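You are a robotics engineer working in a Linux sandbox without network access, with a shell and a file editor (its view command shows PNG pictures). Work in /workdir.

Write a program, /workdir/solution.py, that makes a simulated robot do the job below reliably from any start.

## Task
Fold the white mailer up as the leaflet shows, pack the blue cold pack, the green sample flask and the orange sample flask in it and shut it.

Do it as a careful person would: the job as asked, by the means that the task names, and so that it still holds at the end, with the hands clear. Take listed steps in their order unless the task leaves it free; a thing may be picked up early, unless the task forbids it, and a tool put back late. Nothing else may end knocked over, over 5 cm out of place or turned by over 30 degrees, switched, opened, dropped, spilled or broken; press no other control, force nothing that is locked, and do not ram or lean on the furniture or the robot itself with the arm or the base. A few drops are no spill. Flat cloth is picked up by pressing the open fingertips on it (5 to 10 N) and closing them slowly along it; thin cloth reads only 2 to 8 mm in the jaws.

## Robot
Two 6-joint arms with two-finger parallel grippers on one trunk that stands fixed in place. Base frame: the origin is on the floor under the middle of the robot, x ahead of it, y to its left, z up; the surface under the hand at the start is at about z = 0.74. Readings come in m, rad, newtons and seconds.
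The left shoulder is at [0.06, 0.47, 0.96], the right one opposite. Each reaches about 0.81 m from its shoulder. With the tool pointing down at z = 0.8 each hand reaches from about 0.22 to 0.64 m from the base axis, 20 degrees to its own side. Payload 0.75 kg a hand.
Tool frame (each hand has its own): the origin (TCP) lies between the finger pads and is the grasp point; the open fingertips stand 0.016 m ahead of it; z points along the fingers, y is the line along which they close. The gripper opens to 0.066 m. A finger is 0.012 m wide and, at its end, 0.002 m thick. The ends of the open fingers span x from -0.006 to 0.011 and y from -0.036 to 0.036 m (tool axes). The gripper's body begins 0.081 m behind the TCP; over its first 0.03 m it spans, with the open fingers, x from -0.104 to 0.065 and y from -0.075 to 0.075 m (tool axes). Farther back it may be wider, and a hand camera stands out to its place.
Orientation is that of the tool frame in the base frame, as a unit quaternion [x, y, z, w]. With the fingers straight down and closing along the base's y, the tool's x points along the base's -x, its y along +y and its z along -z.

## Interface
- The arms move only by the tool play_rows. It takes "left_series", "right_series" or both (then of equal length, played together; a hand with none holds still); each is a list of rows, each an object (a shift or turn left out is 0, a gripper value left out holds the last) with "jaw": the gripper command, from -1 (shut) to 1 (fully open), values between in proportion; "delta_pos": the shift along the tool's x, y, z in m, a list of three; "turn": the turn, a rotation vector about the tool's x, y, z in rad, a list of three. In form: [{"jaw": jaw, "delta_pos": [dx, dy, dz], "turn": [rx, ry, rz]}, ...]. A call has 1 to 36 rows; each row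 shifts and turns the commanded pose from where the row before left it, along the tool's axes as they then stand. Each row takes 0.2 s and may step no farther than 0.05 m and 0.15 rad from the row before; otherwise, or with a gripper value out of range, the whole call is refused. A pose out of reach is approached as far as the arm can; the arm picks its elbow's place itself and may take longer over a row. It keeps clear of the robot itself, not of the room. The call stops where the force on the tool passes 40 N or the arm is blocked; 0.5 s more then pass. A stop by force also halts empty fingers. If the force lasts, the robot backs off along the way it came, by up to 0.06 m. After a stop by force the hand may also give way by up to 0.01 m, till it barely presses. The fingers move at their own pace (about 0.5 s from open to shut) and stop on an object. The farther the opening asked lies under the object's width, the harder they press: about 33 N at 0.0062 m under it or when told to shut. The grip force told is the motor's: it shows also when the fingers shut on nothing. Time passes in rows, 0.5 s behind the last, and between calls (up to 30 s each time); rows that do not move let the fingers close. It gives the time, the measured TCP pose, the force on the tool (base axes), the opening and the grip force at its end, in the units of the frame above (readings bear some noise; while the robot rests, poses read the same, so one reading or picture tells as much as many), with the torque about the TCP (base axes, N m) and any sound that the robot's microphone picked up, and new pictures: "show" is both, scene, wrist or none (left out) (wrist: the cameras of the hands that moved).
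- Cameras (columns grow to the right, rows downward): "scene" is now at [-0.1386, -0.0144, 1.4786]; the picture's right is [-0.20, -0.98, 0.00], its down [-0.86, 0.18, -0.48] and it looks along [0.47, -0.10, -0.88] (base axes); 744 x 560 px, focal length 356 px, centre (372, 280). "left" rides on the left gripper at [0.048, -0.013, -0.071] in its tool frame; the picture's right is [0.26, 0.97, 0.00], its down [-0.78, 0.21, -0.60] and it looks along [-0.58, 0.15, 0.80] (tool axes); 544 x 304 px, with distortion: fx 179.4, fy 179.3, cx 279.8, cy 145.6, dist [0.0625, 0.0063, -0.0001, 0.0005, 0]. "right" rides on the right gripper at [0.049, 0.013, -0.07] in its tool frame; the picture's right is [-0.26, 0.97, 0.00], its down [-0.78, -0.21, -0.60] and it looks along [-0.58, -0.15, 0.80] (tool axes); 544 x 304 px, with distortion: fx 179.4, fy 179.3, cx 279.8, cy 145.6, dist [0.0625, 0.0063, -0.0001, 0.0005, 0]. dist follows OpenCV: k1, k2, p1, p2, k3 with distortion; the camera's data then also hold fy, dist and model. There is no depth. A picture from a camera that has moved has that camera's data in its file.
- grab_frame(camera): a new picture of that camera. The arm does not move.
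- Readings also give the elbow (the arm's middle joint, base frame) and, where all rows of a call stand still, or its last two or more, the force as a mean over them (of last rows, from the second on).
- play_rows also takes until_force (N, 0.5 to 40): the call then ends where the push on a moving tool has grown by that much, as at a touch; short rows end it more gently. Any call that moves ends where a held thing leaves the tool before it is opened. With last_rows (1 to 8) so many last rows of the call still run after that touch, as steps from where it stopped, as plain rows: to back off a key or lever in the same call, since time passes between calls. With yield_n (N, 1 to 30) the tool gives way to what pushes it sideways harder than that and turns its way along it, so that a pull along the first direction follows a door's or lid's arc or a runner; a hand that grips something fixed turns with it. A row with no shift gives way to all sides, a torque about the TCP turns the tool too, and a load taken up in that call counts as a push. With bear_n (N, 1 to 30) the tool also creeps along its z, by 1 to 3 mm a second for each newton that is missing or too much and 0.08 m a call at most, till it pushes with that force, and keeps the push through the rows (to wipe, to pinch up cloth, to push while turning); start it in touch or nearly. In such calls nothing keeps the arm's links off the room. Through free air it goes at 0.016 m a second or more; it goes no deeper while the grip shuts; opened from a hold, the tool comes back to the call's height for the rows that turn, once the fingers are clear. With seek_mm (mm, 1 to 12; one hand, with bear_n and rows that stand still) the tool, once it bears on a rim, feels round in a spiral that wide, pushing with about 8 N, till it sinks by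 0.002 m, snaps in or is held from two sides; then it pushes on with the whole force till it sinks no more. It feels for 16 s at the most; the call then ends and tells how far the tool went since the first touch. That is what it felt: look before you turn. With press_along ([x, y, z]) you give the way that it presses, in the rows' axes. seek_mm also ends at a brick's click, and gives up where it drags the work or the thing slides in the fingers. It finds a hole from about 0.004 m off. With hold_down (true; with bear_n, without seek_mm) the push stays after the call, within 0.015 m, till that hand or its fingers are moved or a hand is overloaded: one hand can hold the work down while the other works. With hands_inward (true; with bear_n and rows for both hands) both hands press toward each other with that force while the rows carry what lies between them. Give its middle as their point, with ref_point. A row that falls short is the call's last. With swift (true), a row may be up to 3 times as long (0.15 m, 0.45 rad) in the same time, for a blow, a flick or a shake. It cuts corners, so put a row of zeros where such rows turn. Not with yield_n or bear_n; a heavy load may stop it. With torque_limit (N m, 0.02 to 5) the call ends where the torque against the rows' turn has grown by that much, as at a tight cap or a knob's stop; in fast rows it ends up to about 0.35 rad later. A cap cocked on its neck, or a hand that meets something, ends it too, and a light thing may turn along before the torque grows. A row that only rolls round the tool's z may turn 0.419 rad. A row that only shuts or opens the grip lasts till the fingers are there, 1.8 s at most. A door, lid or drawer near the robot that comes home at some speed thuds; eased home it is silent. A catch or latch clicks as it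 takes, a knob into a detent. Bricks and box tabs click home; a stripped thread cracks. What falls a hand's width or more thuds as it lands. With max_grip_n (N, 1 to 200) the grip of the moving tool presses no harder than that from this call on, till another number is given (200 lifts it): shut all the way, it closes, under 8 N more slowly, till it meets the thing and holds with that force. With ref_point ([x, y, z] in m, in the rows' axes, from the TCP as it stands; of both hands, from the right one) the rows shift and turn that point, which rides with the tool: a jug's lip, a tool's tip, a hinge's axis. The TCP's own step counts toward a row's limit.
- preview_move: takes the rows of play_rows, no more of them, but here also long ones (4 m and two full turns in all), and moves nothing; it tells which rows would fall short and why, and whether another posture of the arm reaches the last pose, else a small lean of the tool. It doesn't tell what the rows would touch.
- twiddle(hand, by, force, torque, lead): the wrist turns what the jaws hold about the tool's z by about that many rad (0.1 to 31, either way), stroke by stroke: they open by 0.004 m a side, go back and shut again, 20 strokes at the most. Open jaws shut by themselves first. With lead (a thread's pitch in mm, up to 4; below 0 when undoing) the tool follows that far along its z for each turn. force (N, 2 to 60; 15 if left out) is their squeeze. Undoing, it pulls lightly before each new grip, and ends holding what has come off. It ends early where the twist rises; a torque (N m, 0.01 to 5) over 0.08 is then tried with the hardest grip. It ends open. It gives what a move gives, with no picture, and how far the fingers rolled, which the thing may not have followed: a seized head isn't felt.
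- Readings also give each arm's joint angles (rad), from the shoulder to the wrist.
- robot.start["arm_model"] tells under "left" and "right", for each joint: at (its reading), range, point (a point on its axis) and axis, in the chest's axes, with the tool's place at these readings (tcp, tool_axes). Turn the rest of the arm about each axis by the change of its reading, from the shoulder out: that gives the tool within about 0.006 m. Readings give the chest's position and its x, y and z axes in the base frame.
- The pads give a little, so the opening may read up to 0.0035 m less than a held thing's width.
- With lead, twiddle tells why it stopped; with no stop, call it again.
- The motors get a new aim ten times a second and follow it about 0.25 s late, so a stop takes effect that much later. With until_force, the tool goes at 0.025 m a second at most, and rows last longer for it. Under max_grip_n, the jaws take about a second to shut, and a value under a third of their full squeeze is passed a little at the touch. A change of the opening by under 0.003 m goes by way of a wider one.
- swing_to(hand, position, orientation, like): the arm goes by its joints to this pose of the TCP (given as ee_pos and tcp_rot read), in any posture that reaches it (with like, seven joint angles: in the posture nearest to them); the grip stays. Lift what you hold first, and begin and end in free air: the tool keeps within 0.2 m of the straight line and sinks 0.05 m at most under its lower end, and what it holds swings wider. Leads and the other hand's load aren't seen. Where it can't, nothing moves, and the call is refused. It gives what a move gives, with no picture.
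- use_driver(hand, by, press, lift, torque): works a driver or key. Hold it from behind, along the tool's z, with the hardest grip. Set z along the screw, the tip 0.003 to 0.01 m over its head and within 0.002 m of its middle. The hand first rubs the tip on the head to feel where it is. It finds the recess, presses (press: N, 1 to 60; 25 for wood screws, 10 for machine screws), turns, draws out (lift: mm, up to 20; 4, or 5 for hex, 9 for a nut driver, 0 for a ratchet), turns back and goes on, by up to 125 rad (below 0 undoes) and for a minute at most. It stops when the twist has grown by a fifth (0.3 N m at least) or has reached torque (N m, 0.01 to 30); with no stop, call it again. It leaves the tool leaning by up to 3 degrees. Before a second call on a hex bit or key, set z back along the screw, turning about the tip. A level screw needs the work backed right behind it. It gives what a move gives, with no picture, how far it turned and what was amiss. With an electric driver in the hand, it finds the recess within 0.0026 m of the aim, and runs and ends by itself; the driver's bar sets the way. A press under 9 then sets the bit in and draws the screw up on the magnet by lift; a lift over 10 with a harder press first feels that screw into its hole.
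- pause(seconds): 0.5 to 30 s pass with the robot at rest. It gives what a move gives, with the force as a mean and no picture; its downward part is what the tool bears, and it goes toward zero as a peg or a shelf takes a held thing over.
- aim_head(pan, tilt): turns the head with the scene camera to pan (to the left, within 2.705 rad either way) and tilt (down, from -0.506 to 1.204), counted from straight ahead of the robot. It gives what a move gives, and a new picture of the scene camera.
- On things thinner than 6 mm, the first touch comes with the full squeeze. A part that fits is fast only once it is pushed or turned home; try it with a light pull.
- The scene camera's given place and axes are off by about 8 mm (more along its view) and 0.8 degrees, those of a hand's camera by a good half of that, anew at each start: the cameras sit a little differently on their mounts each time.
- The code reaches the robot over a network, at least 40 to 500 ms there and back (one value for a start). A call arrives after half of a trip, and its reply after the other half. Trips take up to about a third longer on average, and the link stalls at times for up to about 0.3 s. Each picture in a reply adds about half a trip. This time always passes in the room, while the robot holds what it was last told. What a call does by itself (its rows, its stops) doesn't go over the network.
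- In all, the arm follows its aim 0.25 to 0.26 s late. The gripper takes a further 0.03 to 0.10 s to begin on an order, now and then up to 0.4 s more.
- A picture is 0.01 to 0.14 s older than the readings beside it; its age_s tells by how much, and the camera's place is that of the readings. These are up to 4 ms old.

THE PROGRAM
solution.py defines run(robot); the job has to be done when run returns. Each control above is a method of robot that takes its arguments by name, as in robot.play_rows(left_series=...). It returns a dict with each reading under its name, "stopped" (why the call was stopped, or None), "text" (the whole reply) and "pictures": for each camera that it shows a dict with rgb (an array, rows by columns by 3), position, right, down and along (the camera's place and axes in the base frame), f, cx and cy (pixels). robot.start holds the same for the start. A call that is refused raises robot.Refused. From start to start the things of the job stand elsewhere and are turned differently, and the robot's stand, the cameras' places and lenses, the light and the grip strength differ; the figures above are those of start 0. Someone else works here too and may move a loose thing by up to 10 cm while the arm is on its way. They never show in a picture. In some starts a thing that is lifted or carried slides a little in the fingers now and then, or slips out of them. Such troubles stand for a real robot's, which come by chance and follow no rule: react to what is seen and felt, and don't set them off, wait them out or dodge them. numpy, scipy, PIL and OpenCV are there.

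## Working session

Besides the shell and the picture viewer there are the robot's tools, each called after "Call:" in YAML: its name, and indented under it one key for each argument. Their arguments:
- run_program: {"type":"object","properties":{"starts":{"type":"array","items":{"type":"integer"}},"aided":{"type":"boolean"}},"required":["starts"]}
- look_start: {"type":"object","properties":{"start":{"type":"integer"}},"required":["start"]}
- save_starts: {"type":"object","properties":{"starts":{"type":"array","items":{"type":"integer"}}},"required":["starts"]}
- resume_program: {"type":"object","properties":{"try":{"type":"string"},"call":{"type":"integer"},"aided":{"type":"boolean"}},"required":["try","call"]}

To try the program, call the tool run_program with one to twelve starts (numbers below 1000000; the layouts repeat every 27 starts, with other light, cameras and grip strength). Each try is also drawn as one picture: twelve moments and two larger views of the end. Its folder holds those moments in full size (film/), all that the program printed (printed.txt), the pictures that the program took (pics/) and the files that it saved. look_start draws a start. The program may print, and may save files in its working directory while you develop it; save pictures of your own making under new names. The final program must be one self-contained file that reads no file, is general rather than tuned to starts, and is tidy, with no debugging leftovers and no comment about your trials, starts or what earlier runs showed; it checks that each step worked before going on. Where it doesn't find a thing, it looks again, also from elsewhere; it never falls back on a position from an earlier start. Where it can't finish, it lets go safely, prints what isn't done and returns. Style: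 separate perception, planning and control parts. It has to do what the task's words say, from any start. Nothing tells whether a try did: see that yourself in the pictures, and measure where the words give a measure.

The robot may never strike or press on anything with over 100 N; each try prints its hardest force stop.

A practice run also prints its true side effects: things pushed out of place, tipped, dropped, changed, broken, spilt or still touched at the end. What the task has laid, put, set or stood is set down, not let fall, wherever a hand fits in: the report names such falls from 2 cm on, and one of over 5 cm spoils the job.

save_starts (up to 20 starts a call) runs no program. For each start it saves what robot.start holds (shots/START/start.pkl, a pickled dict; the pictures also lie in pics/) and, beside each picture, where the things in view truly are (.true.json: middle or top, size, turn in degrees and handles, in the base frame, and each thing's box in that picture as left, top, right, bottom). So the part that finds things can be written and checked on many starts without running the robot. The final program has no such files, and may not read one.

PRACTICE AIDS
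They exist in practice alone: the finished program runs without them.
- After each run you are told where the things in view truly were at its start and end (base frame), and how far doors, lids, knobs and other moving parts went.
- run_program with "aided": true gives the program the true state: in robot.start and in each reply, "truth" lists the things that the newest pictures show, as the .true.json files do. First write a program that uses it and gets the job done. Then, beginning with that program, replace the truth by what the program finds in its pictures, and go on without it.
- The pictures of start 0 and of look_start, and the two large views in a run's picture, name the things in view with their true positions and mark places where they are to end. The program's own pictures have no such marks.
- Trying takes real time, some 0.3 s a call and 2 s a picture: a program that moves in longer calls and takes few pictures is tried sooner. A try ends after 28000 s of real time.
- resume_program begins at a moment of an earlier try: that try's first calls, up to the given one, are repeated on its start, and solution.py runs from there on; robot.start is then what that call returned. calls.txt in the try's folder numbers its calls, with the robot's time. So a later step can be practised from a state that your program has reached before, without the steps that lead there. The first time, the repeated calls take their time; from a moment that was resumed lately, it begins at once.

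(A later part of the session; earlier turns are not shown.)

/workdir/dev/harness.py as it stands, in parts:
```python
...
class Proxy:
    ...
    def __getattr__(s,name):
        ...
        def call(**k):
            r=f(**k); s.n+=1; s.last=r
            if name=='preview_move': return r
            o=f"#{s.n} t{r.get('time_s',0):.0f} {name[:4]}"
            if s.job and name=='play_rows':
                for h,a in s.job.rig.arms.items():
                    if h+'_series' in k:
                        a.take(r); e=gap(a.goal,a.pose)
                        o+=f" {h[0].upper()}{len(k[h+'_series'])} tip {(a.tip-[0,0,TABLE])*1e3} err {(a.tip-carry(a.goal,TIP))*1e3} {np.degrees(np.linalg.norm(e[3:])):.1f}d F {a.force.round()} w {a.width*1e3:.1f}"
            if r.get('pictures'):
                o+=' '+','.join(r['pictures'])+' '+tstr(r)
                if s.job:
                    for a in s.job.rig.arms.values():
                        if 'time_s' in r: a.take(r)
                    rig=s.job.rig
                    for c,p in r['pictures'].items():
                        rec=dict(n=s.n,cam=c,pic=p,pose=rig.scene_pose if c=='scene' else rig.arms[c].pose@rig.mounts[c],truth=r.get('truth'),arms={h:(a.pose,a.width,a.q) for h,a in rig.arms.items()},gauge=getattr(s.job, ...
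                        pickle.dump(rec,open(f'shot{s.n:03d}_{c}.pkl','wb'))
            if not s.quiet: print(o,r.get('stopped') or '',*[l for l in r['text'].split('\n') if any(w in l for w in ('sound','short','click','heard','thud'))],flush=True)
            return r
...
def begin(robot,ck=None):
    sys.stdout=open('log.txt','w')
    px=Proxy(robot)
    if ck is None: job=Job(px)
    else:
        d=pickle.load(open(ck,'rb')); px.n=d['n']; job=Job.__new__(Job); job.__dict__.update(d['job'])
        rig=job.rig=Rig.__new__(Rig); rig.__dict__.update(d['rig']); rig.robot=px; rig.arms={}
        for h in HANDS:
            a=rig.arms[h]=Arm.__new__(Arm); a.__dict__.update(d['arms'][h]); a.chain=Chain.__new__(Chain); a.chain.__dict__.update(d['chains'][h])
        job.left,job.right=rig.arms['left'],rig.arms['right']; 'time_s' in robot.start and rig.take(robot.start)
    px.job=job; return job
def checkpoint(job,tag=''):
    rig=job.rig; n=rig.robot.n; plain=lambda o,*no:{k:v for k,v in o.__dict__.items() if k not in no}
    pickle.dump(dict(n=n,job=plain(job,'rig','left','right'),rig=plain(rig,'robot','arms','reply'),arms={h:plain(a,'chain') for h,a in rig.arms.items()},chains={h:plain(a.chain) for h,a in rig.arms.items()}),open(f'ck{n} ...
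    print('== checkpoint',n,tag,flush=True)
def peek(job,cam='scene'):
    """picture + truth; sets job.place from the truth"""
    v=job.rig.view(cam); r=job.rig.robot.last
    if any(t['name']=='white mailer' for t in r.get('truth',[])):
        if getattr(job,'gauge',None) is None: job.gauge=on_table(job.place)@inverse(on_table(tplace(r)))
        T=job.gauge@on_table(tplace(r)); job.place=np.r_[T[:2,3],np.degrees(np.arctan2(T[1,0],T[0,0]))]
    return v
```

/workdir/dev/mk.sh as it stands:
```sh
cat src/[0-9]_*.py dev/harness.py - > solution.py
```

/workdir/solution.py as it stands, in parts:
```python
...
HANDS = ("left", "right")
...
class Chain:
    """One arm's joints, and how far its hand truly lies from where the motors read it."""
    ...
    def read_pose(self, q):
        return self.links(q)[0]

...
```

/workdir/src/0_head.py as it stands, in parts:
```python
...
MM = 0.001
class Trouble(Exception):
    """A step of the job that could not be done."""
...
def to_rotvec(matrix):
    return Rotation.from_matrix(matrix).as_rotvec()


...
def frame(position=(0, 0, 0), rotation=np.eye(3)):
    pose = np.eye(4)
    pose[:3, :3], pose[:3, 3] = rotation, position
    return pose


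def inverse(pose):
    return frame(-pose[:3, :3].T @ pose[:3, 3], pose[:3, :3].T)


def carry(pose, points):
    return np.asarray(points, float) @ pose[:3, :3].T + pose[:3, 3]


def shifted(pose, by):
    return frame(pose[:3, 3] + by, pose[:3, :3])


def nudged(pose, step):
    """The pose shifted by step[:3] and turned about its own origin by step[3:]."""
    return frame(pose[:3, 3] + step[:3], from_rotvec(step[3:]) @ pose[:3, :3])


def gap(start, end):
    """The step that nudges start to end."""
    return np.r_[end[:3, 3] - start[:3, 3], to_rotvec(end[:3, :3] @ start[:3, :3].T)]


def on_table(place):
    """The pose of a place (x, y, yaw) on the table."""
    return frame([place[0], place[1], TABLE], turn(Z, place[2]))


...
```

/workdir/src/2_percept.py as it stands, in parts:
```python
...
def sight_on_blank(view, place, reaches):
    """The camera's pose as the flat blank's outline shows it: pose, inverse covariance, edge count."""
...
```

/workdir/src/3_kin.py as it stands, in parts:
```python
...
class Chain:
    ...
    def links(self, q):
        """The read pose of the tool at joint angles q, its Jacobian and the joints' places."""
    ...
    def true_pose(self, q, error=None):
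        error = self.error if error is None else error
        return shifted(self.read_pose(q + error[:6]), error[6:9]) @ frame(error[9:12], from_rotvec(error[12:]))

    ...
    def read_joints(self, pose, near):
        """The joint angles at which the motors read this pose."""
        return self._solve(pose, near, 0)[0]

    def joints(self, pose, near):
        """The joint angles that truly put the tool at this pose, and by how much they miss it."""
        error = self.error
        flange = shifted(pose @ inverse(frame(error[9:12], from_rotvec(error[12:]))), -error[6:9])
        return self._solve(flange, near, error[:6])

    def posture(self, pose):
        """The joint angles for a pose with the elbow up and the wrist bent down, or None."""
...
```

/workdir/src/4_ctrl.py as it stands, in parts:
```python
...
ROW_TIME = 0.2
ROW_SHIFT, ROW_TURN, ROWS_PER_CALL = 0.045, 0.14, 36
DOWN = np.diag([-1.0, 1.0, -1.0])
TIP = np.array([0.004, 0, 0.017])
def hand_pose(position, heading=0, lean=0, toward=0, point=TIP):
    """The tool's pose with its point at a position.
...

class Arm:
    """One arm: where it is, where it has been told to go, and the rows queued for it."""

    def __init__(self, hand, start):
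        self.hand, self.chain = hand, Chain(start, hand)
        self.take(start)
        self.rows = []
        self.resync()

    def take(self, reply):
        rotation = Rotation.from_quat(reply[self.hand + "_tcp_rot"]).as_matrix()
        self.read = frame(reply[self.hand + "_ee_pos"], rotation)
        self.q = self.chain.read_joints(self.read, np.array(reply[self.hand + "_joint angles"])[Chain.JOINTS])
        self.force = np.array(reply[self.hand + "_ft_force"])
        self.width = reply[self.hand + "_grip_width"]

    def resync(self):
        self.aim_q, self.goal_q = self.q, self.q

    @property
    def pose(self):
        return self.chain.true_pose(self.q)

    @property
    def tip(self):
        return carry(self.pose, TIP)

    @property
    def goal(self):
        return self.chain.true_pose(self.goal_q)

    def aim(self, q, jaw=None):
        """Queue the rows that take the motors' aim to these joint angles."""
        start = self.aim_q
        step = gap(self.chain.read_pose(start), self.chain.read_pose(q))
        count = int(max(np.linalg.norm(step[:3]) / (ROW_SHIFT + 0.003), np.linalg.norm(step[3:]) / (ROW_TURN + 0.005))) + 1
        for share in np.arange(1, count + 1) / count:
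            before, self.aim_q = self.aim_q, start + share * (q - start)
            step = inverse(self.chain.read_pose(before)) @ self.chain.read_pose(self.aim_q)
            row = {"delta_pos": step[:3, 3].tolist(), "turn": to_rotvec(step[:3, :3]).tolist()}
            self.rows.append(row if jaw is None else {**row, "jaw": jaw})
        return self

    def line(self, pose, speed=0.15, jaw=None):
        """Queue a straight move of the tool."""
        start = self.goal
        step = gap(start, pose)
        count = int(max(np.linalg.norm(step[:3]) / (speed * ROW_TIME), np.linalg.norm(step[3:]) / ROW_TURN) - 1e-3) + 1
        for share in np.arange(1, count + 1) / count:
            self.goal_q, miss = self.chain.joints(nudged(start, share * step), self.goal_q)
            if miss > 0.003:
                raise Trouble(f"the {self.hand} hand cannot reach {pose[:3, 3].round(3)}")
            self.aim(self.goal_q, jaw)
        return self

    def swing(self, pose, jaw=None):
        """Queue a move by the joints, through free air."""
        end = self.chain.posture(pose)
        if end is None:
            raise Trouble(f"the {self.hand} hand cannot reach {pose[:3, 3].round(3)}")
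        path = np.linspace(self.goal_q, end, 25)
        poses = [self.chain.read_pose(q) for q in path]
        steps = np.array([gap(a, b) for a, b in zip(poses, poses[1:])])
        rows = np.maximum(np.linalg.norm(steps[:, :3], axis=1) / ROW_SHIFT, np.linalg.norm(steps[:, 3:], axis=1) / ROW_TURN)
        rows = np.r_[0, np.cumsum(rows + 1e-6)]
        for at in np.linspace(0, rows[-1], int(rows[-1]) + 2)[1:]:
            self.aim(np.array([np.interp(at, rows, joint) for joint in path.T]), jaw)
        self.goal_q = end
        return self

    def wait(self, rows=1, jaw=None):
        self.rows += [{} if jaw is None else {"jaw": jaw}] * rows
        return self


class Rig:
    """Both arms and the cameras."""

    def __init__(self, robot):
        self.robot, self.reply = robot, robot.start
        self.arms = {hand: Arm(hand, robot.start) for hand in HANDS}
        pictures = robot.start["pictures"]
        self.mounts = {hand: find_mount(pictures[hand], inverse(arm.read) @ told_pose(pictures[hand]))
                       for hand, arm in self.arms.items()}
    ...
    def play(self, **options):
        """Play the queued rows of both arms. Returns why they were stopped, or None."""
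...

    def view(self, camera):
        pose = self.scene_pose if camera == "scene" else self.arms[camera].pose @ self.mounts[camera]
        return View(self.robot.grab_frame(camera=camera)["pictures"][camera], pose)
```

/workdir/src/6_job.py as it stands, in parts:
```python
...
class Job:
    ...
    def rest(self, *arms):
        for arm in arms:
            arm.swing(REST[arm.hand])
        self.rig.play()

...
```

Call:
run_program:
  starts: [13]
  aided: true

```text
start 13: the program ran to its end; ended at 144 s after 91 calls; force stops 0; side effects: none; picture: runs/014_start13/film.png
truly, at the start (base frame, m): white mailer middle [0.295, -0.243, 0.741], turned -92.0 degrees; blue cold pack middle [0.355, 0.093, 0.748], turned 11.0 degrees; white mailer inside top [0.299, -0.243, 0.743], turned -92.0 degrees; green sample flask middle [0.508, -0.024, 0.749], turned -65.0 degrees; orange sample flask middle [0.545, -0.453, 0.749], turned -124.0 degrees; white mailer right back ear middle [0.386, -0.362, 0.741], turned to 0.0 degrees (shut 90.0, open 0.0); white mailer right lid wing middle [0.482, -0.359, 0.741], turned to 0.0 degrees (shut 90.0, open 0.0); white mailer left inner wall middle [0.303, -0.031, 0.741], turned to 0.0 degrees (shut 90.0, open 0.0); white mailer left wall top middle [0.301, -0.071, 0.741], turned to 0.0 degrees (shut 90.0, open 0.0); white mailer left outer wall middle [0.3, -0.112, 0.741], turned to -0.0 degrees (shut 90.0, open 0.0); white mailer right wall top middle [0.289, -0.414, 0.741], turned to 0.0 degrees (shut 90.0, open 0.0); white mailer right outer wall middle [0.291, -0.374, 0.741], turned to -0.0 degrees (shut 90.0, open 0.0); white mailer right inner wall middle [0.288, -0.455, 0.741], turned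 to 0.0 degrees (shut 90.0, open 0.0); white mailer back wall middle [0.392, -0.246, 0.741], turned to -0.0 degrees (shut 90.0, open 0.0); white mailer lid middle [0.487, -0.249, 0.741], turned to -0.0 degrees (shut 90.0, open 0.0); white mailer left front ear middle [0.204, -0.123, 0.741], turned to -0.0 degrees (shut 90.0, open 0.0)
truly, at the end (base frame, m): white mailer middle [0.295, -0.243, 0.741], turned -92.0 degrees; blue cold pack middle [0.355, 0.093, 0.748], turned 11.0 degrees; white mailer inside top [0.299, -0.243, 0.743], turned -92.0 degrees; green sample flask middle [0.508, -0.024, 0.749], turned -65.0 degrees; orange sample flask middle [0.545, -0.453, 0.749], turned -124.0 degrees; white mailer right inner wall middle [0.288, -0.455, 0.741], turned to 0.0 degrees (shut 90.0, open 0.0); yellow cream spout middle [0.291, 0.262, 0.76], turned -55.0 degrees; white mailer right wall top middle [0.289, -0.414, 0.741], turned to 0.0 degrees (shut 90.0, open 0.0); white mailer right back ear middle [0.386, -0.362, 0.741], turned to 0.0 degrees (shut 90.0, open 0.0); white mailer right outer wall middle [0.291, -0.374, 0.741], turned to -0.0 degrees (shut 90.0, open 0.0); white mailer right lid wing middle [0.482, -0.359, 0.741], turned to 0.0 degrees (shut 90.0, open 0.0); milk tank middle [0.515, 0.245, 0.782], turned -90.0 degrees; white mailer right front ear middle [0.196, -0.356, 0.741], turned to -0.0 degrees (shut 90.0, open 0.0); white mailer back wall middle [0.392, -0.246, 0.741], turned to -0.0 degrees (shut 90.0, open 0.0); orange float middle [0.325, 0.415, 0.75], turned -90.0 degrees; brass bowl nut middle [0.215, 0.4, 0.746], turned -180.0 degrees
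truly, parts that move: white mailer right back ear turns from 90 (shut) to 0 (open) degrees: 0 at the start, 0 to 0 on the way, 0 at the end; white mailer right lid wing turns from 90 (shut) to 0 (open) degrees: 0 at the start, 0 to 0 on the way, 0 at the end; white mailer left inner wall turns from 90 (shut) to 0 (open) degrees: 0 at the start, 0 to 0 on the way, 0 at the end; white mailer left wall top turns from 90 (shut) to 0 (open) degrees: 0 at the start, 0 to 0 on the way, 0 at the end; white mailer left outer wall turns from 90 (shut) to 0 (open) degrees: -0 at the start, -0 to -0 on the way, -0 at the end; white mailer right wall top turns from 90 (shut) to 0 (open) degrees: 0 at the start, 0 to 0 on the way, 0 at the end; white mailer right outer wall turns from 90 (shut) to 0 (open) degrees: -0 at the start, -0 to -0 on the way, -0 at the end; white mailer right inner wall turns from 90 (shut) to 0 (open) degrees: 0 at the start, 0 to 0 on the way, 0 at the end
```

```bash
cd /workdir; cat runs/014*/log.txt
```

```text
#1 t3 play L5 tip [319.2 198.1 219.9] err [-0.8 -1.9 -0.1] 0.6d F [ 6. -7.  1.] w 66.1 R5 tip [ 361.3 -447.8  210.6] err [1.3 2.2 0.6] 0.1d F [8. 2. 1.] w 65.9 
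#2 t0 grab scene base [0.295, -0.243, 0.741] yaw -2 tilt 0 | 
#3 t6 play L9 tip [ 329.3 -126.3  121.7] err [-0.7  3.7  1.7] 0.5d F [-4. 14.  1.] w 66.1 
#4 t0 grab left base [0.295, -0.243, 0.741] yaw -2 tilt 0 | 
left 180 [-3.3 -9.3  1.3 -1.  -1.  -1.6]
#5 t9 play L7 tip [328.6 -19.6  92.6] err [-1.4  0.4 -7.4] 0.9d F [  7. -12.  -4.] w 66.1 
#6 t0 grab left base [0.295, -0.243, 0.741] yaw -2 tilt 0 | 
left 216 [ 0.   0.4 -0.2  0.6  0.6 -0.1]
#7 t13 play L11 tip [381.3   2.5 132.1] err [1.3 2.5 2.1] 1.0d F [-11.  16.  -1.] w 66.1 
#8 t0 grab left base [0.295, -0.243, 0.741] yaw -2 tilt 0 | 
left 286 [-0.8 -0.4 -1.7  0.  -0.1  0.3]
#9 t18 play L13 tip [412.   32.1 123.9] err [ 2.   2.1 -6.1] 1.2d F [  6. -10.  -3.] w 66.1 
#10 t0 grab left base [0.295, -0.243, 0.741] yaw -2 tilt 0 | 
left 272 [-1.  -0.7 -0.9  0.3  0.   0.2]
#11 t21 play L6 tip [497.8 -39.1 111. ] err [-2.2  0.9  1. ] 0.5d F [-14.  13.   0.] w 66.1 
#12 t0 grab left base [0.295, -0.243, 0.741] yaw -2 tilt 0 | 
left 193 [ 5.7  1.3 -4.1 -0.7  1.5 -0.4]
#13 t27 play L20 tip [321.3 199.5 219.5] err [ 1.3 -0.5 -0.5] 0.9d F [ 7. -6.  1.] w 66.1 
#14 t32 play R19 tip [ 425.  -281.3  115.2] err [ 5.  -1.3  5.2] 1.0d F [1. 0. 4.] w 65.9 
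#15 t0 grab right base [0.295, -0.243, 0.741] yaw -2 tilt 0 | 
right 167 [-4.2 -5.6 -0.5  0.6  0.4 -4.2]
#16 t39 play R20 tip [ 407.6 -377.1  120.1] err [-2.4  2.9  0.1] 0.4d F [-5.  1. -1.] w 65.9 
#17 t0 grab right base [0.295, -0.243, 0.741] yaw -2 tilt 0 | 
right 162 [ 3.3 -0.4  0.6 -1.   0.1 -0.1]
#18 t43 play R8 tip [ 321.2 -123.3  118.5] err [ 1.2 -3.3 -1.5] 0.6d F [-6. -8. -0.] w 65.9 
#19 t0 grab right base [0.295, -0.243, 0.741] yaw -2 tilt 0 | 
right 155 [ 0.6 -0.4  0.7  0.4 -0.3 -0.2]
#20 t47 play R9 tip [ 401.  -358.5   98. ] err [ 1.   1.5 -2. ] 0.3d F [ 5.  3. -5.] w 65.9 
#21 t0 grab right base [0.295, -0.243, 0.741] yaw -2 tilt 0 | 
right 177 [-0.4  0.3 -0.1  0.1  0.3  0.2]
#22 t51 play R9 tip [ 501.4 -204.8  121.2] err [ 1.4 -4.8  1.2] 0.9d F [-9. -6. -0.] w 65.9 
#23 t0 grab right base [0.295, -0.243, 0.741] yaw -2 tilt 0 | 
right 155 [-0.4 -1.9  0.4  0.2 -0.  -0.1]
#24 t57 play R20 tip [ 362.6 -446.7  208.8] err [ 2.6  3.3 -1.2] 0.8d F [ 8.  1. -0.] w 65.9 
[ 300.6 -241.3   -1.8] [[-0.  -0.  -0.1 -0.1 -0.3 -0.3]
 [-0.2 -0.  -1.4  0.1 -0.2  0.8]
 [ 0.3 -0.6 -0.8  0.1 -0.2  0.3]
 [ 0.2  0.3  0.3 -0.1  0.6 -0.8]
 [ 1.7  1.   0.3 -0.7  1.  -0.8]
 [-3.4 -0.3  1.5  2.2 -4.9  0.7]
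 [ 0.4 -0.2  0.  -0.5  0.1  0.3]
 [-0.3  0.1  0.6  0.5 -0.7 -0.6]
 [-0.1  0.  -0.3 -1.   0.6  0.5]
 [ 0.  -0.5  0.  -0.1 -0.6 -0.7]
 [ 0.1  0.7 -0.2 -0.6  0.2  0.4]] [array([  5.5,   5. ,  -1.2, -24.5, -18.3,  18.1,   0.6,  -0.5,  -0.4,  -0.3,  -0.6,  -1. ,   1.3,  -1.3,  -1.1]), array([  4.1,  -4.2,   0.9,   0.5, -29.7,  59.9,  -0.7,   0.5,  -1. ,  -1. ,  -0.5,  -0.1,   0.7,  -0.3,   3. ])]
#25 t0 grab scene base [0.295, -0.243, 0.741] yaw -2 tilt 0 | 
[5.2 1.2 0. ] [ 0.3 -0.2 -1.8] [ 0.3 -0.2 -1.9]
== checkpoint 25 surveyed
```

```bash
cd /workdir; cat > tmp/l1.py <<'E'
import pickle
exec(open('solution.py').read())
D=pickle.load(open('runs/014_start13/lag.pkl','rb')); st=pickle.load(open('shots/13/start.pkl','rb')); K={h:Chain(st,h) for h in HANDS}
np.set_printoptions(precision=0,floatmode='fixed',formatter={'float':lambda x:f'{x:5.0f}'})
pq=None
for h,k,j,p,g,a,q,F in D:
    e=(K[h].read_pose(q)[:3,3]-K[h].read_pose(g)[:3,3])*1e3
    print(h[0],k,j,'dcmd',(a-p)*1e3,'lag',(a-q)*1e3,'err',(q-g)*1e3,'mm',e.round(1).tolist())
E
python3 tmp/l1.py
```

```text
r 0 0 dcmd [  -15   -17    38    -2   -16   -20] lag [   -8    -1     9     8     2    -7] err [    8     1    -9    -8    -2     7] mm [2.0, 2.6, 1.1]
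r 0 1 dcmd [   -8    -1     9     8     2    -7] lag [   -7    -1    11     7     4    -7] err [   -1     0    -2     1    -3     0] mm [1.3, 0.0, 0.2]
r 0 2 dcmd [    1    -0     2    -1     3    -0] lag [   -6    -2     8     6     3    -5] err [   -1     1     3     1     2    -2] mm [-1.1, -0.7, -0.6]
r 0 3 dcmd [    1    -1    -3    -1    -2     2] lag [   -3    -2     4     3    -5    -4] err [   -2     0     4     3     7    -1] mm [-2.3, -1.1, -0.2]
r 1 0 dcmd [  -44    14   -18     5    11   -46] lag [   -5   -10    -1    13    -4   -11] err [    5    10     1   -13     4    11] mm [-2.5, -1.1, -5.2]
r 1 1 dcmd [   -5   -10    -1    13    -4   -11] lag [   -8   -21     2    11    -5   -10] err [    3    11    -2     2     1    -1] mm [-1.6, 1.2, -4.4]
r 1 2 dcmd [   -3   -11     2    -2    -1     1] lag [  -10   -24     5    14    -8    -7] err [    2     3    -4    -3     4    -3] mm [-0.1, 0.5, -0.4]
r 1 3 dcmd [   -2    -3     4     3    -4     3] lag [   -7   -24     9    10    -9    -5] err [   -3    -0    -4     3     0    -2] mm [1.9, -0.1, 1.2]
r 2 0 dcmd [   20    46    25    30   -72   -18] lag [    3     8    10    23    -4   -19] err [   -3    -8   -10   -23     4    19] mm [4.8, -0.8, 5.0]
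r 2 1 dcmd [    3     8    10    23    -4   -19] lag [    6     7    10    16    -5   -13] err [   -3     1    -0     8     1    -5] mm [0.3, -0.5, -0.2]
r 2 2 dcmd [    3    -1     0    -8    -1     5] lag [    9     6     9     8    -4    -9] err [   -2     1     1     8    -0    -5] mm [0.0, -0.3, -0.4]
r 2 3 dcmd [    2    -1    -1    -8     0     5] lag [    5     5     8    19     2   -14] err [    4     1     2   -11    -6     6] mm [-0.1, 0.0, -0.9]
r 3 0 dcmd [    8   -38    43     2    -5     8] lag [    5   -20    11     6     1    -7] err [   -5    20   -11    -6    -1     7] mm [3.2, -2.2, -6.8]
r 3 1 dcmd [    5   -20    11     6     1    -7] lag [    4   -26    14    12    -2   -11] err [    1     6    -3    -6     3     4] mm [0.1, -0.6, -1.7]
r 3 2 dcmd [   -1    -6     3     6    -3    -4] lag [    2   -23    12    12    -2   -15] err [    2    -3     3    -0    -0     4] mm [-0.8, 0.6, 0.9]
r 3 3 dcmd [   -2     3    -3     0     0    -4] lag [   -1   -18     7     8    -3   -15] err [    2    -4     5     4     1    -1] mm [-2.0, 1.1, 1.0]
r 4 0 dcmd [   16    -2   -14     5    19     9] lag [    5   -21     8    11    -1    -1] err [   -5    21    -8   -11     1     1] mm [3.2, -2.6, -6.1]
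r 4 1 dcmd [    5   -21     8    11    -1    -1] lag [    5   -21     9    13    -3    -4] err [   -0     0    -2    -2     1     3] mm [0.6, -0.2, 0.5]
r 4 2 dcmd [    0    -0     2     2    -1    -3] lag [    5   -18     6    12     0    -5] err [    0    -3     4     1    -3     1] mm [-0.6, 0.0, 0.2]
r 4 3 dcmd [   -0     3    -4    -1     3    -1] lag [    5   -15     2    10     1    -6] err [    0    -3     4     2    -0     0] mm [-1.0, -0.4, 0.4]
r 5 0 dcmd [  -42   -19   -40   -23    68    -3] lag [   -8   -21     2     8    -4    -9] err [    8    21    -2    -8     4     9] mm [-3.8, 1.2, -8.5]
r 5 1 dcmd [   -8   -21     2     8    -4    -9] lag [  -10   -16     3    10    -2   -11] err [    2    -4    -1    -2    -2     3] mm [0.7, 0.6, 1.7]
r 5 2 dcmd [   -2     4     1     2     2    -3] lag [  -10   -12     4    12     2   -10] err [   -0    -4    -2    -2    -4    -2] mm [1.9, -0.0, 2.0]
r 5 3 dcmd [    0     4     2     2     4     2] lag [   -9    -7     5     9     2    -8] err [   -1    -5    -1     3     0    -2] mm [0.9, 0.4, 2.4]
r 6 0 dcmd [   21    -5   -57     4    61    21] lag [    6    -2    -2     8    -3     2] err [   -6     2     2    -8     3    -2] mm [0.8, -4.2, -1.1]
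r 6 1 dcmd [    6    -2    -2     8    -3     2] lag [    4    -3    -5    10     3    -3] err [    2     1     3    -1    -6     5] mm [-0.5, 0.3, -1.3]
r 6 2 dcmd [   -2    -1    -3     1     6    -5] lag [    2    -5    -7    11     8    -9] err [    3     2     2    -1    -5     6] mm [-0.4, 0.6, -1.3]
r 6 3 dcmd [   -3    -2    -2     1     5    -6] lag [    0    -7    -3    10    -1   -13] err [    2     2    -4     1     9     4] mm [-0.7, 0.4, 0.6]
r 7 0 dcmd [  -37    53   -16   -16   -47   -11] lag [   -8     6    -2    10    -9    -7] err [    8    -6     2   -10     9     7] mm [-1.3, 0.4, 2.7]
r 7 1 dcmd [   -8     6    -2    10    -9    -7] lag [   -8     5    -3    17    -9   -14] err [   -0     1     1    -7    -0     7] mm [0.6, -0.9, -0.1]
r 7 2 dcmd [    0    -1    -1     7     0    -7] lag [   -6     4    -4    15    -5   -17] err [   -2     1     0     2    -4     3] mm [0.2, 0.0, -0.9]
r 7 3 dcmd [    2    -1    -0    -2     4    -3] lag [   -5     2    -4    12    -2   -10] err [   -2     2    -0     3    -3    -8] mm [0.2, 0.0, -0.9]
l 0 0 dcmd [   59    -2    -3   -25    -4    74] lag [    5    13   -15   -11     0    10] err [   -5   -13    15    11    -0   -10] mm [-1.3, 3.3, 2.3]
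l 0 1 dcmd [    5    13   -15   -11     0    10] lag [    5    14   -14    -3     2     3] err [    1    -0    -1    -9    -1     8] mm [1.0, 0.2, 0.3]
l 0 2 dcmd [   -1     0     1     9     1    -8] lag [    4    11   -10     1    -4    -5] err [    1     2    -3    -4     6     8] mm [-0.1, 0.2, -0.4]
l 0 3 dcmd [   -1    -2     3     4    -6    -8] lag [    4    10    -7    -7    -6    -2] err [    0     2    -3     9     1    -3] mm [-0.6, -1.5, 0.2]
l 1 0 dcmd [   25    21    24    -4   -47    22] lag [    8    10     1   -12    -4    12] err [   -8   -10    -1    12     4   -12] mm [2.2, 1.2, 6.3]
l 1 1 dcmd [    8    10     1   -12    -4    12] lag [    7    14    -3    -9     3     8] err [    1    -3     4    -3    -7     4] mm [0.0, -0.3, 0.5]
l 1 2 dcmd [   -1     3    -4     3     7    -4] lag [    4    10    -7    -8     1     4] err [    3     4     4    -1     2     4] mm [-2.3, 0.6, -3.6]
l 1 3 dcmd [   -3    -4    -4     1    -2    -4] lag [    1     5   -12    -4    -0    -1] err [    3     4     5    -4     1     6] mm [-2.2, 1.0, -4.2]
l 2 0 dcmd [   49    44    -9    -8   -38    50] lag [    7    12   -10    -7    -0     7] err [   -7   -12    10     7     0    -7] mm [0.5, 2.9, 2.9]
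l 2 1 dcmd [    7    12   -10    -7    -0     7] lag [    7    11   -13    -7     1     3] err [   -1     0     3    -0    -1     4] mm [-0.1, 0.7, -1.1]
l 2 2 dcmd [    1    -0    -3     0     1    -4] lag [    4    10   -12    -1     2    -4] err [    3     1    -1    -7    -0     6] mm [-0.1, -0.2, -0.4]
l 2 3 dcmd [   -3    -1     1     7     0    -6] lag [    2    10   -13    -6     2     1] err [    2     0     0     6    -1    -4] mm [-1.6, -1.2, -0.1]
l 3 0 dcmd [   -3    72   -52     3   -19    -7] lag [   -4    12   -13   -10    -3     2] err [    4   -12    13    10     3    -2] mm [-5.1, 1.3, 1.7]
l 3 1 dcmd [   -4    12   -13   -10    -3     2] lag [   -6    11   -12   -12    -4     3] err [    3     1    -1     1     1    -1] mm [-1.1, -1.0, -0.2]
l 3 2 dcmd [   -3    -1     1    -1    -1     1] lag [   -6     8    -9    -9    -4     4] err [   -0     2    -3    -2    -0    -1] mm [0.9, -0.4, -0.2]
l 3 3 dcmd [    0    -2     3     2     0     1] lag [   -5     6    -6    -9    -1     7] err [   -1     2    -3    -1    -2    -3] mm [1.2, -0.5, -0.1]
l 4 0 dcmd [   21   -31   -13    -6    42    26] lag [    3   -10   -13    -2     3    -0] err [   -3    10    13     2    -3     0] mm [-1.4, 4.0, -8.9]
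l 4 1 dcmd [    3   -10   -13    -2     3    -0] lag [    4   -16   -12    -4     0    -2] err [   -2     6    -1     1     3     2] mm [0.1, 1.0, -3.1]
l 4 2 dcmd [    2    -6     1    -1    -3    -2] lag [    6   -15    -8    -5     1    -3] err [   -2    -1    -4     2    -1     1] mm [1.4, -0.9, 2.0]
l 4 3 dcmd [    2     1     4    -2     1    -1] lag [    4   -11    -5    -2     6    -4] err [    2    -3    -2    -4    -5     1] mm [0.8, -1.7, 2.5]
l 5 0 dcmd [  -11    50  -151   -11   102    10] lag [   -6    10   -16    -8     4    -1] err [    6   -10    16     8    -4     1] mm [-5.4, -0.3, 0.5]
l 5 1 dcmd [   -6    10   -16    -8     4    -1] lag [   -4    11   -15   -12     0     1] err [   -2    -1    -1     4     4    -2] mm [0.2, 0.5, 0.6]
l 5 2 dcmd [    2     1     1    -4    -4     2] lag [   -2     9   -12   -11    -3     2] err [   -2     1    -3    -1     3    -1] mm [1.2, 0.5, 0.2]
l 5 3 dcmd [    2    -1     3     1    -3     1] lag [    0     8    -8    -8    -5     2] err [   -2     1    -4    -3     2     0] mm [1.5, 0.4, 0.3]
l 6 0 dcmd [    1    49  -124    -4    75     8] lag [    4    16   -24    -9    11     6] err [   -4   -16    24     9   -11    -6] mm [-1.4, 3.3, 1.3]
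l 6 1 dcmd [    4    16   -24    -9    11     6] lag [    9    10   -12   -10    -3     6] err [   -5     6   -12     2    14     0] mm [2.0, 0.9, 0.3]
l 6 2 dcmd [    5    -6    12    -2   -14    -0] lag [    8     5    -2    -5    -1     4] err [    1     5   -10    -5    -1     2] mm [1.6, -2.1, 0.6]
l 6 3 dcmd [   -1    -5    10     5     1    -2] lag [    6     1    -1    -4     5     2] err [    1     5    -2    -1    -7     2] mm [0.4, -1.6, -1.6]
l 7 0 dcmd [   -6   -31    41     4    -9    -9] lag [    1   -12    -1    -1    -1    -2] err [   -1    12     1     1     1     2] mm [-0.2, 1.5, -6.5]
l 7 1 dcmd [    1   -12    -1    -1    -1    -2] lag [    3   -13    -8    -2     1    -3] err [   -2     2     7     1    -2     1] mm [-0.2, 2.0, -2.9]
l 7 2 dcmd [    2    -2    -7    -1     2    -1] lag [    4   -13   -12    -1    -1    -7] err [   -1     0     5    -1     2     4] mm [-0.5, 2.0, -1.9]
l 7 3 dcmd [    1    -0    -5     1    -2    -4] lag [    5   -10   -18     1     4   -10] err [   -0    -3     6    -1    -5     2] mm [0.2, 0.8, 0.1]
```

```bash
cd /workdir; python3 - <<'E'
s=open('src/4_ctrl.py').read()
a=s.index('class Arm:'); b=s.index('class Rig:')
s=s[:a]+'''class Arm:
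    """One arm: where it is, where it is meant to go, and the rows queued for it.

    The joints are soft and have friction. So the motors are aimed ahead of the goal: by the
    friction's dead band in the direction of travel, and by the give that yields a wanted push.
    """

    STIFFNESS = np.array([43, 265, 227, 10.4, 37, 10.4])
    DEAD_BAND = np.array([6, 12, 7, 3, 2, 5]) * 1e-3

    def __init__(self, hand, start):
        self.hand, self.chain = hand, Chain(start, hand)
        self.take(start)
        self.rows = []
        self.resync()

    def take(self, reply):
        rotation = Rotation.from_quat(reply[self.hand + "_tcp_rot"]).as_matrix()
        self.read = frame(reply[self.hand + "_ee_pos"], rotation)
        self.q = self.chain.read_joints(self.read, np.array(reply[self.hand + "_joint angles"])[Chain.JOINTS])
        self.force = np.array(reply[self.hand + "_ft_force"])
        self.width = reply[self.hand + "_grip_width"]

    def resync(self):
        """Take the place where the arm has got to as its goal and as the motors' aim."""
        self.aim_q = self.goal_q = self.loaded_q = self.q
        self.lead, self.push = np.zeros(6), np.zeros(3)

    @property
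    def pose(self):
        return self.chain.true_pose(self.q)

    @property
    def tip(self):
        return carry(self.pose, TIP)

    @property
    def goal(self):
        return self.chain.true_pose(self.goal_q)

    def _step(self, q, jaw=None):
        """Queue one step of the goal; it takes more than one row only where one is too short."""
        self.goal_q = q
        pose, jacobian, _ = self.chain.links(q)
        wrench = np.r_[self.push, np.cross(pose[:3, :3] @ TIP, self.push)]
        before, self.loaded_q = self.loaded_q, q + jacobian.T @ wrench / self.STIFFNESS
        self.lead = np.clip(self.lead + 3 * (self.loaded_q - before), -self.DEAD_BAND, self.DEAD_BAND)
        start, end = self.aim_q, self.loaded_q + self.lead
        step = gap(self.chain.read_pose(start), self.chain.read_pose(end))
        count = int(max(np.linalg.norm(step[:3]) / 0.048, np.linalg.norm(step[3:]) / 0.146)) + 1
        for share in np.arange(1, count + 1) / count:
            before, self.aim_q = self.aim_q, start + share * (end - start)
            step = inverse(self.chain.read_pose(before)) @ self.chain.read_pose(self.aim_q)
            row = {"delta_pos": step[:3, 3].tolist(), "turn": to_rotvec(step[:3, :3]).tolist()}
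            self.rows.append(row if jaw is None else {**row, "jaw": jaw})

    def line(self, pose, speed=0.15, jaw=None, push=None, rows=1):
        """Queue a straight move of the tool, along which its push changes to the given force."""
        start, first_push = self.goal, self.push
        step = gap(start, pose)
        count = int(np.ceil(max(np.linalg.norm(step[:3]) / (speed * ROW_TIME), np.linalg.norm(step[3:]) / ROW_TURN, rows)))
        for share in np.arange(1, count + 1) / count:
            q, miss = self.chain.joints(nudged(start, share * step), self.goal_q)
            if miss > 0.003:
                raise Trouble(f"the {self.hand} hand cannot reach {pose[:3, 3].round(3)}")
            if push is not None:
                self.push = first_push + share * (push - first_push)
            self._step(q, jaw)
        return self

    def shift(self, by, **how):
        return self.line(shifted(self.goal, by), **how)

    def swing(self, pose, jaw=None):
        """Queue a move by the joints, through free air."""
        end = self.chain.posture(pose)
        if end is None:
            raise Trouble(f"the {self.hand} hand cannot reach {pose[:3, 3].round(3)}")
        path = np.linspace(self.goal_q, end, 25)
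        poses = [self.chain.read_pose(q) for q in path]
        steps = np.array([gap(a, b) for a, b in zip(poses, poses[1:])])
        rows = np.maximum(np.linalg.norm(steps[:, :3], axis=1) / ROW_SHIFT, np.linalg.norm(steps[:, 3:], axis=1) / ROW_TURN)
        rows = np.r_[0, np.cumsum(rows + 1e-6)]
        for at in np.linspace(0, rows[-1], int(rows[-1]) + 2)[1:]:
            self._step(np.array([np.interp(at, rows, joint) for joint in path.T]), jaw)
        return self

    def wait(self, rows=1, jaw=None):
        self.rows += [{} if jaw is None else {"jaw": jaw}] * rows
        return self

    def learn(self, share):
        """Put a share of what the last free move fell short by down to the motors' aim."""
        self.aim_q = self.aim_q - share * (self.goal_q - self.q)

    def miss(self):
        return np.linalg.norm(self.tip - carry(self.goal, TIP))


'''+s[b:]
s=s.replace('''    def view(self, camera):''','''    def move(self, within=None):
        """Play rows that lead through free air; within is how close the fingertips have to come."""
        moving = [arm for arm in self.arms.values() if arm.rows]
        for _ in range(4):
            if self.play():
                raise Trouble(f"a hand was stopped on its way: {self.reply['stopped']}")
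            off = [arm for arm in moving if within and arm.miss() > within]
            for arm in moving:
                arm.learn(0.9 if arm in off else 0.3)
            if not off:
                return
            moving = [arm.shift(np.zeros(3)) for arm in off]
        self.play()

    def view(self, camera):''').replace("ROW_SHIFT, ROW_TURN, ROWS_PER_CALL = 0.045, 0.14, 36","ROW_SHIFT, ROW_TURN, ROWS_PER_CALL = 0.042, 0.135, 36")
open('src/4_ctrl.py','w').write(s)
s=open('dev/harness.py').read()
s=s.replace("        job.left,job.right=rig","        for a in rig.arms.values():\n            if not hasattr(a,'lead'): a.lead=np.zeros(6); a.push=np.zeros(3); a.loaded_q=a.goal_q\n        job.left,job.right=rig")
s+='''def B(job,u,v,w=0): return carry(on_table(job.place),np.array([u,v,w])*MM)
def HP(job,u,v,w,heading=0,lean=0,toward=0,point=TIP): return hand_pose(B(job,u,v,w),heading+job.place[2],lean,toward+job.place[2],point)
O=np.zeros(3)
'''
open('dev/harness.py','w').write(s)
s=open('src/6_job.py').read().replace("rig.play()","rig.move()"); open('src/6_job.py','w').write(s)
E
sh dev/mk.sh <<'E'
def run(robot):
    job=begin(robot,'/workdir/runs/014_start13/ck25.pkl'); rig=job.rig; L,R=job.left,job.right
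    # slide with the right hand
    R.swing(HP(job,25,0,40)).line(HP(job,25,0,10),.08); rig.move(.0015)
    R.line(HP(job,25,0,3),.03).shift(O,push=-4*Z,rows=2); rig.play(); peek(job)
    rel=inverse(on_table(job.place))@R.goal
    R.line(on_table([.255,-.235,-8])@rel,.04,rows=8); rig.play(); peek(job)
    for k in range(2):
        e=carry(R.goal,TIP)-R.tip; e[2]=0; R.shift(e,rows=2); rig.play(); peek(job)
    R.line(frame([*R.pose[:2,3],R.goal[2,3]],R.pose[:3,:3])).shift(.03*Z,push=O,speed=.05); rig.play(); peek(job)
    # hold with the left
    R.shift(.05*Z).swing(HP(job,330,40,60,90),jaw=-1); L.swing(HP(job,0,155,60,-90,35,-90)).line(HP(job,0,155,10,-90,35,-90),.08); rig.move(.002)
    L.line(HP(job,0,155,3,-90,35,-90),.03).shift(O,push=-10*Z,rows=3); rig.play(); peek(job)
    R.line(HP(job,328,40,6,90),.08); rig.move(.0015); peek(job,'right')
    checkpoint(job,'ready to lift flap')
    R.line(HP(job,328,40,0,90),.03).shift(O,push=-2*Z); rig.play()
    for u in (320,314,308,300):
        R.line(HP(job,u,40,0,90),.03); rig.play(); peek(job,'right')
E
```

```text
(no output)
```

Call:
resume_program:
  try: "014_start13"
  call: 25
  aided: true

```text
start 13: the program crashed; ended at 72 s after 15 calls; force stops 0; side effects: none; picture: runs/015_start13/film.png
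truly, at the start (base frame, m): white mailer middle [0.295, -0.243, 0.741], turned -92.0 degrees; blue cold pack middle [0.355, 0.093, 0.748], turned 11.0 degrees; white mailer inside top [0.299, -0.243, 0.743], turned -92.0 degrees; green sample flask middle [0.508, -0.024, 0.749], turned -65.0 degrees; orange sample flask middle [0.545, -0.453, 0.749], turned -124.0 degrees; white mailer right back ear middle [0.386, -0.362, 0.741], turned to 0.0 degrees (shut 90.0, open 0.0); white mailer right lid wing middle [0.482, -0.359, 0.741], turned to 0.0 degrees (shut 90.0, open 0.0); white mailer left inner wall middle [0.303, -0.031, 0.741], turned to 0.0 degrees (shut 90.0, open 0.0); white mailer left wall top middle [0.301, -0.071, 0.741], turned to 0.0 degrees (shut 90.0, open 0.0); white mailer left outer wall middle [0.3, -0.112, 0.741], turned to -0.0 degrees (shut 90.0, open 0.0); white mailer right wall top middle [0.289, -0.414, 0.741], turned to 0.0 degrees (shut 90.0, open 0.0); white mailer right outer wall middle [0.291, -0.374, 0.741], turned to -0.0 degrees (shut 90.0, open 0.0); white mailer right inner wall middle [0.288, -0.455, 0.741], turned to 0.0 degrees (shut 90.0, open 0.0); white mailer back wall middle [0.392, -0.246, 0.741], turned to -0.0 degrees (shut 90.0, open 0.0); white mailer lid middle [0.487, -0.249, 0.741], turned to -0.0 degrees (shut 90.0, open 0.0); white mailer left front ear middle [0.204, -0.123, 0.741], turned to -0.0 degrees (shut 90.0, open 0.0)
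truly, at the end (base frame, m): white mailer middle [0.295, -0.243, 0.741], turned -92.0 degrees; blue cold pack middle [0.355, 0.093, 0.748], turned 11.0 degrees; white mailer inside top [0.299, -0.243, 0.743], turned -92.0 degrees; green sample flask middle [0.508, -0.024, 0.749], turned -65.0 degrees; orange sample flask middle [0.545, -0.453, 0.749], turned -124.0 degrees; white mailer front wall middle [0.199, -0.239, 0.741], turned to -0.0 degrees (shut 90.0, open 0.0); white mailer back wall middle [0.392, -0.246, 0.741], turned to -0.0 degrees (shut 90.0, open 0.0); white mailer left outer wall middle [0.3, -0.112, 0.741], turned to -0.0 degrees (shut 90.0, open 0.0); white mailer right outer wall middle [0.291, -0.374, 0.741], turned to -0.0 degrees (shut 90.0, open 0.0); white mailer left front ear middle [0.204, -0.123, 0.741], turned to -0.0 degrees (shut 90.0, open 0.0); white mailer right front ear middle [0.196, -0.356, 0.741], turned to -0.0 degrees (shut 90.0, open 0.0); white mailer left back ear middle [0.394, -0.13, 0.741], turned to 0.0 degrees (shut 90.0, open 0.0); white mailer right back ear middle [0.386, -0.362, 0.741], turned to 0.0 degrees (shut 90.0, open 0.0); white mailer left wall top middle [0.301, -0.071, 0.741], turned to 0.0 degrees (shut 90.0, open 0.0); white mailer right wall top middle [0.289, -0.414, 0.741], turned to 0.0 degrees (shut 90.0, open 0.0); white mailer lid middle [0.487, -0.249, 0.741], turned to -0.0 degrees (shut 90.0, open 0.0)
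truly, parts that move: white mailer right back ear turns from 90 (shut) to 0 (open) degrees: 0 at the start, 0 to 0 on the way, 0 at the end; white mailer right lid wing turns from 90 (shut) to 0 (open) degrees: 0 at the start, 0 to 0 on the way, 0 at the end; white mailer left inner wall turns from 90 (shut) to 0 (open) degrees: 0 at the start, 0 to 0 on the way, 0 at the end; white mailer left wall top turns from 90 (shut) to 0 (open) degrees: 0 at the start, 0 to 0 on the way, 0 at the end; white mailer left outer wall turns from 90 (shut) to 0 (open) degrees: -0 at the start, -0 to -0 on the way, -0 at the end; white mailer right wall top turns from 90 (shut) to 0 (open) degrees: 0 at the start, 0 to 0 on the way, 0 at the end; white mailer right outer wall turns from 90 (shut) to 0 (open) degrees: -0 at the start, -0 to -0 on the way, -0 at the end; white mailer right inner wall turns from 90 (shut) to 0 (open) degrees: 0 at the start, 0 to 0 on the way, 0 at the end
Traceback (most recent call last):
  File "solution.py", line 709, in run
    R.shift(.05*Z).swing(HP(job,330,40,60,90),jaw=-1); L.swing(HP(job,0,155,60,-90,35,-90)).line(HP(job,0,155,10,-90,35,-90),.08); rig.move(.002)
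    ~~~~~~~~~~~~~~~~~~~~^^^^^^^^^^^^^^^^^^^^^^^^^^^^^
  File "solution.py", line 502, in swing
    raise Trouble(f"the {self.hand} hand cannot reach {pose[:3, 3].round(3)}")
<run_path>.Trouble: the right hand cannot reach [ 0.6 -0.2  0.8]
```

```bash
cd /workdir; cat runs/015*/log.txt; head -30 runs/015*/calls.txt | tail -8
```

```text
#26 t59 play R9 tip [ 326.7 -243.9    8.7] err [ 1.  -1.8 -1.3] 0.7d F [ 1. -1.  3.] w 65.9 
#27 t60 play R1 tip [ 325.5 -242.1    8.3] err [-0.1 -0.  -1.7] 0.4d F [1. 1. 1.] w 65.9 
#28 t61 play R1 tip [ 325.3 -242.1    8.2] err [-0.3 -0.  -1.8] 0.3d F [2. 2. 0.] w 65.9 
#29 t62 play R1 tip [ 324.6 -242.6    7.9] err [-1.  -0.4 -2.1] 0.4d F [ 4.  3. -3.] w 65.9 
#30 t63 play R1 tip [ 323.2 -243.8    7.1] err [-2.4 -1.7 -2.9] 0.4d F [ 6.  4. -4.] w 65.9 
#31 t64 play R4 tip [ 325.3 -242.5    5.1] err [-0.3 -0.3  2.1] 0.5d F [ 0. -0.  3.] w 65.9 
#32 t0 grab scene base [0.295, -0.243, 0.741] yaw -2 tilt 0 | 
#33 t67 play R8 tip [ 282.4 -239.7    6.3] err [ 2.7 -1.   3.3] 1.1d F [ 5.  4. -5.] w 65.9 
#34 t0 grab scene base [0.295, -0.243, 0.741] yaw -2 tilt 0 | 
#35 t68 play R2 tip [ 280.3 -239.8    6.6] err [ 3.2 -2.1  3.6] 1.1d F [ 5.  4. -5.] w 65.9 
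#36 t0 grab scene base [0.295, -0.243, 0.741] yaw -2 tilt 0 | 
#37 t70 play R2 tip [ 277.2 -238.3    7.3] err [ 3.3 -2.6  4.3] 1.1d F [ 4.  3. -4.] w 65.9 
#38 t0 grab scene base [0.295, -0.243, 0.741] yaw -2 tilt 0 | 
#39 t72 play R5 tip [ 280.9 -238.7   39.6] err [ 3.7 -0.4  6.7] 1.3d F [-1.  2. -5.] w 65.9 
#40 t0 grab scene base [0.295, -0.243, 0.741] yaw -2 tilt 0 | 
23 50.2 s grab_frame
24 56.2 s play_rows
25 56.3 s grab_frame
26 59.0 s play_rows
27 60.0 s play_rows
28 60.9 s play_rows
29 61.8 s play_rows
30 62.7 s play_rows
```

```bash
cd /workdir; python3 - <<'E'
s=open('dev/harness.py').read()
s=s.replace('''w {a.width*1e3:.1f}"''','''w {a.width*1e3:.1f}"+(f" je {((a.q-a.goal_q)*1e3).round().astype(int)} lag {((a.aim_q-a.q)*1e3).round().astype(int)}" if getattr(s,'jv',0) else '')''')
s+='''def truetip(job,a):
    v=peek(job,a.hand); P,k,n=sight_on_blank(v,job.place,(10,6,4,3,3)); T=P@inverse(job.rig.mounts[a.hand])
    print('   seen tips',carry(inverse(on_table(job.place))@T,[TIP+Y*a.width/2,TIP-Y*a.width/2]).ravel()*1e3,'model',carry(inverse(on_table(job.place))@a.pose,[TIP+Y*a.width/2,TIP-Y*a.width/2]).ravel()*1e3,n)
'''
open('dev/harness.py','w').write(s)
E
sh dev/mk.sh <<'E'
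def run(robot):
    job=begin(robot,'/workdir/runs/014_start13/ck25.pkl'); rig=job.rig; L,R=job.left,job.right; rig.robot.jv=1
    R.swing(HP(job,25,0,40)).line(HP(job,25,0,10),.08); rig.move(.0015); truetip(job,R)
    R.line(HP(job,25,0,3),.03); rig.play()
    for f in (2,4,6,9,12):
        R.shift(O,push=-f*Z,rows=2); rig.play()
    truetip(job,R)
    R.shift([.02,0,0],speed=.03); rig.play(); truetip(job,R)
    R.shift([0,.02,0],speed=.03); rig.play(); truetip(job,R)
    R.shift([-.02,0,0],speed=.03); rig.play(); truetip(job,R)
E
```

```text
(no output)
```

Call:
resume_program:
  try: "014_start13"
  call: 25
  aided: true

```text
start 13: the program ran to its end; ended at 76 s after 19 calls; force stops 0; side effects: none; picture: runs/016_start13/film.png
truly, at the start (base frame, m): white mailer middle [0.295, -0.243, 0.741], turned -92.0 degrees; blue cold pack middle [0.355, 0.093, 0.748], turned 11.0 degrees; white mailer inside top [0.299, -0.243, 0.743], turned -92.0 degrees; green sample flask middle [0.508, -0.024, 0.749], turned -65.0 degrees; orange sample flask middle [0.545, -0.453, 0.749], turned -124.0 degrees; white mailer right back ear middle [0.386, -0.362, 0.741], turned to 0.0 degrees (shut 90.0, open 0.0); white mailer right lid wing middle [0.482, -0.359, 0.741], turned to 0.0 degrees (shut 90.0, open 0.0); white mailer left inner wall middle [0.303, -0.031, 0.741], turned to 0.0 degrees (shut 90.0, open 0.0); white mailer left wall top middle [0.301, -0.071, 0.741], turned to 0.0 degrees (shut 90.0, open 0.0); white mailer left outer wall middle [0.3, -0.112, 0.741], turned to -0.0 degrees (shut 90.0, open 0.0); white mailer right wall top middle [0.289, -0.414, 0.741], turned to 0.0 degrees (shut 90.0, open 0.0); white mailer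 right outer wall middle [0.291, -0.374, 0.741], turned to -0.0 degrees (shut 90.0, open 0.0); white mailer right inner wall middle [0.288, -0.455, 0.741], turned to 0.0 degrees (shut 90.0, open 0.0); white mailer back wall middle [0.392, -0.246, 0.741], turned to -0.0 degrees (shut 90.0, open 0.0); white mailer lid middle [0.487, -0.249, 0.741], turned to -0.0 degrees (shut 90.0, open 0.0); white mailer left front ear middle [0.204, -0.123, 0.741], turned to -0.0 degrees (shut 90.0, open 0.0)
truly, at the end (base frame, m): white mailer middle [0.295, -0.243, 0.741], turned -92.0 degrees; blue cold pack middle [0.355, 0.093, 0.748], turned 11.0 degrees; white mailer inside top [0.299, -0.243, 0.743], turned -92.0 degrees; green sample flask middle [0.508, -0.024, 0.749], turned -65.0 degrees; orange sample flask middle [0.545, -0.453, 0.749], turned -124.0 degrees; white mailer back wall middle [0.392, -0.246, 0.741], turned to -0.0 degrees (shut 90.0, open 0.0); white mailer left outer wall middle [0.3, -0.112, 0.741], turned to -0.0 degrees (shut 90.0, open 0.0); white mailer left back ear middle [0.394, -0.13, 0.741], turned to 0.0 degrees (shut 90.0, open 0.0); white mailer front wall middle [0.199, -0.239, 0.741], turned to -0.0 degrees (shut 90.0, open 0.0); white mailer right back ear middle [0.386, -0.362, 0.741], turned to 0.0 degrees (shut 90.0, open 0.0); white mailer right outer wall middle [0.291, -0.374, 0.741], turned to -0.0 degrees (shut 90.0, open 0.0); white mailer left wall top middle [0.301, -0.071, 0.741], turned to 0.0 degrees (shut 90.0, open 0.0); white mailer left front ear middle [0.204, -0.123, 0.741], turned to -0.0 degrees (shut 90.0, open 0.0); white mailer lid middle [0.487, -0.249, 0.741], turned to 0.0 degrees (shut 90.0, open 0.0);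 white mailer right front ear middle [0.196, -0.356, 0.741], turned to -0.0 degrees (shut 90.0, open 0.0); white mailer left lid wing middle [0.49, -0.139, 0.741], turned to 0.0 degrees (shut 90.0, open 0.0)
truly, parts that move: white mailer right back ear turns from 90 (shut) to 0 (open) degrees: 0 at the start, 0 to 0 on the way, 0 at the end; white mailer right lid wing turns from 90 (shut) to 0 (open) degrees: 0 at the start, 0 to 0 on the way, 0 at the end; white mailer left inner wall turns from 90 (shut) to 0 (open) degrees: 0 at the start, 0 to 0 on the way, 0 at the end; white mailer left wall top turns from 90 (shut) to 0 (open) degrees: 0 at the start, 0 to 0 on the way, 0 at the end; white mailer left outer wall turns from 90 (shut) to 0 (open) degrees: -0 at the start, -0 to -0 on the way, -0 at the end; white mailer right wall top turns from 90 (shut) to 0 (open) degrees: 0 at the start, 0 to 0 on the way, 0 at the end; white mailer right outer wall turns from 90 (shut) to 0 (open) degrees: -0 at the start, -0 to -0 on the way, -0 at the end; white mailer right inner wall turns from 90 (shut) to 0 (open) degrees: 0 at the start, 0 to 0 on the way, 0 at the end
```

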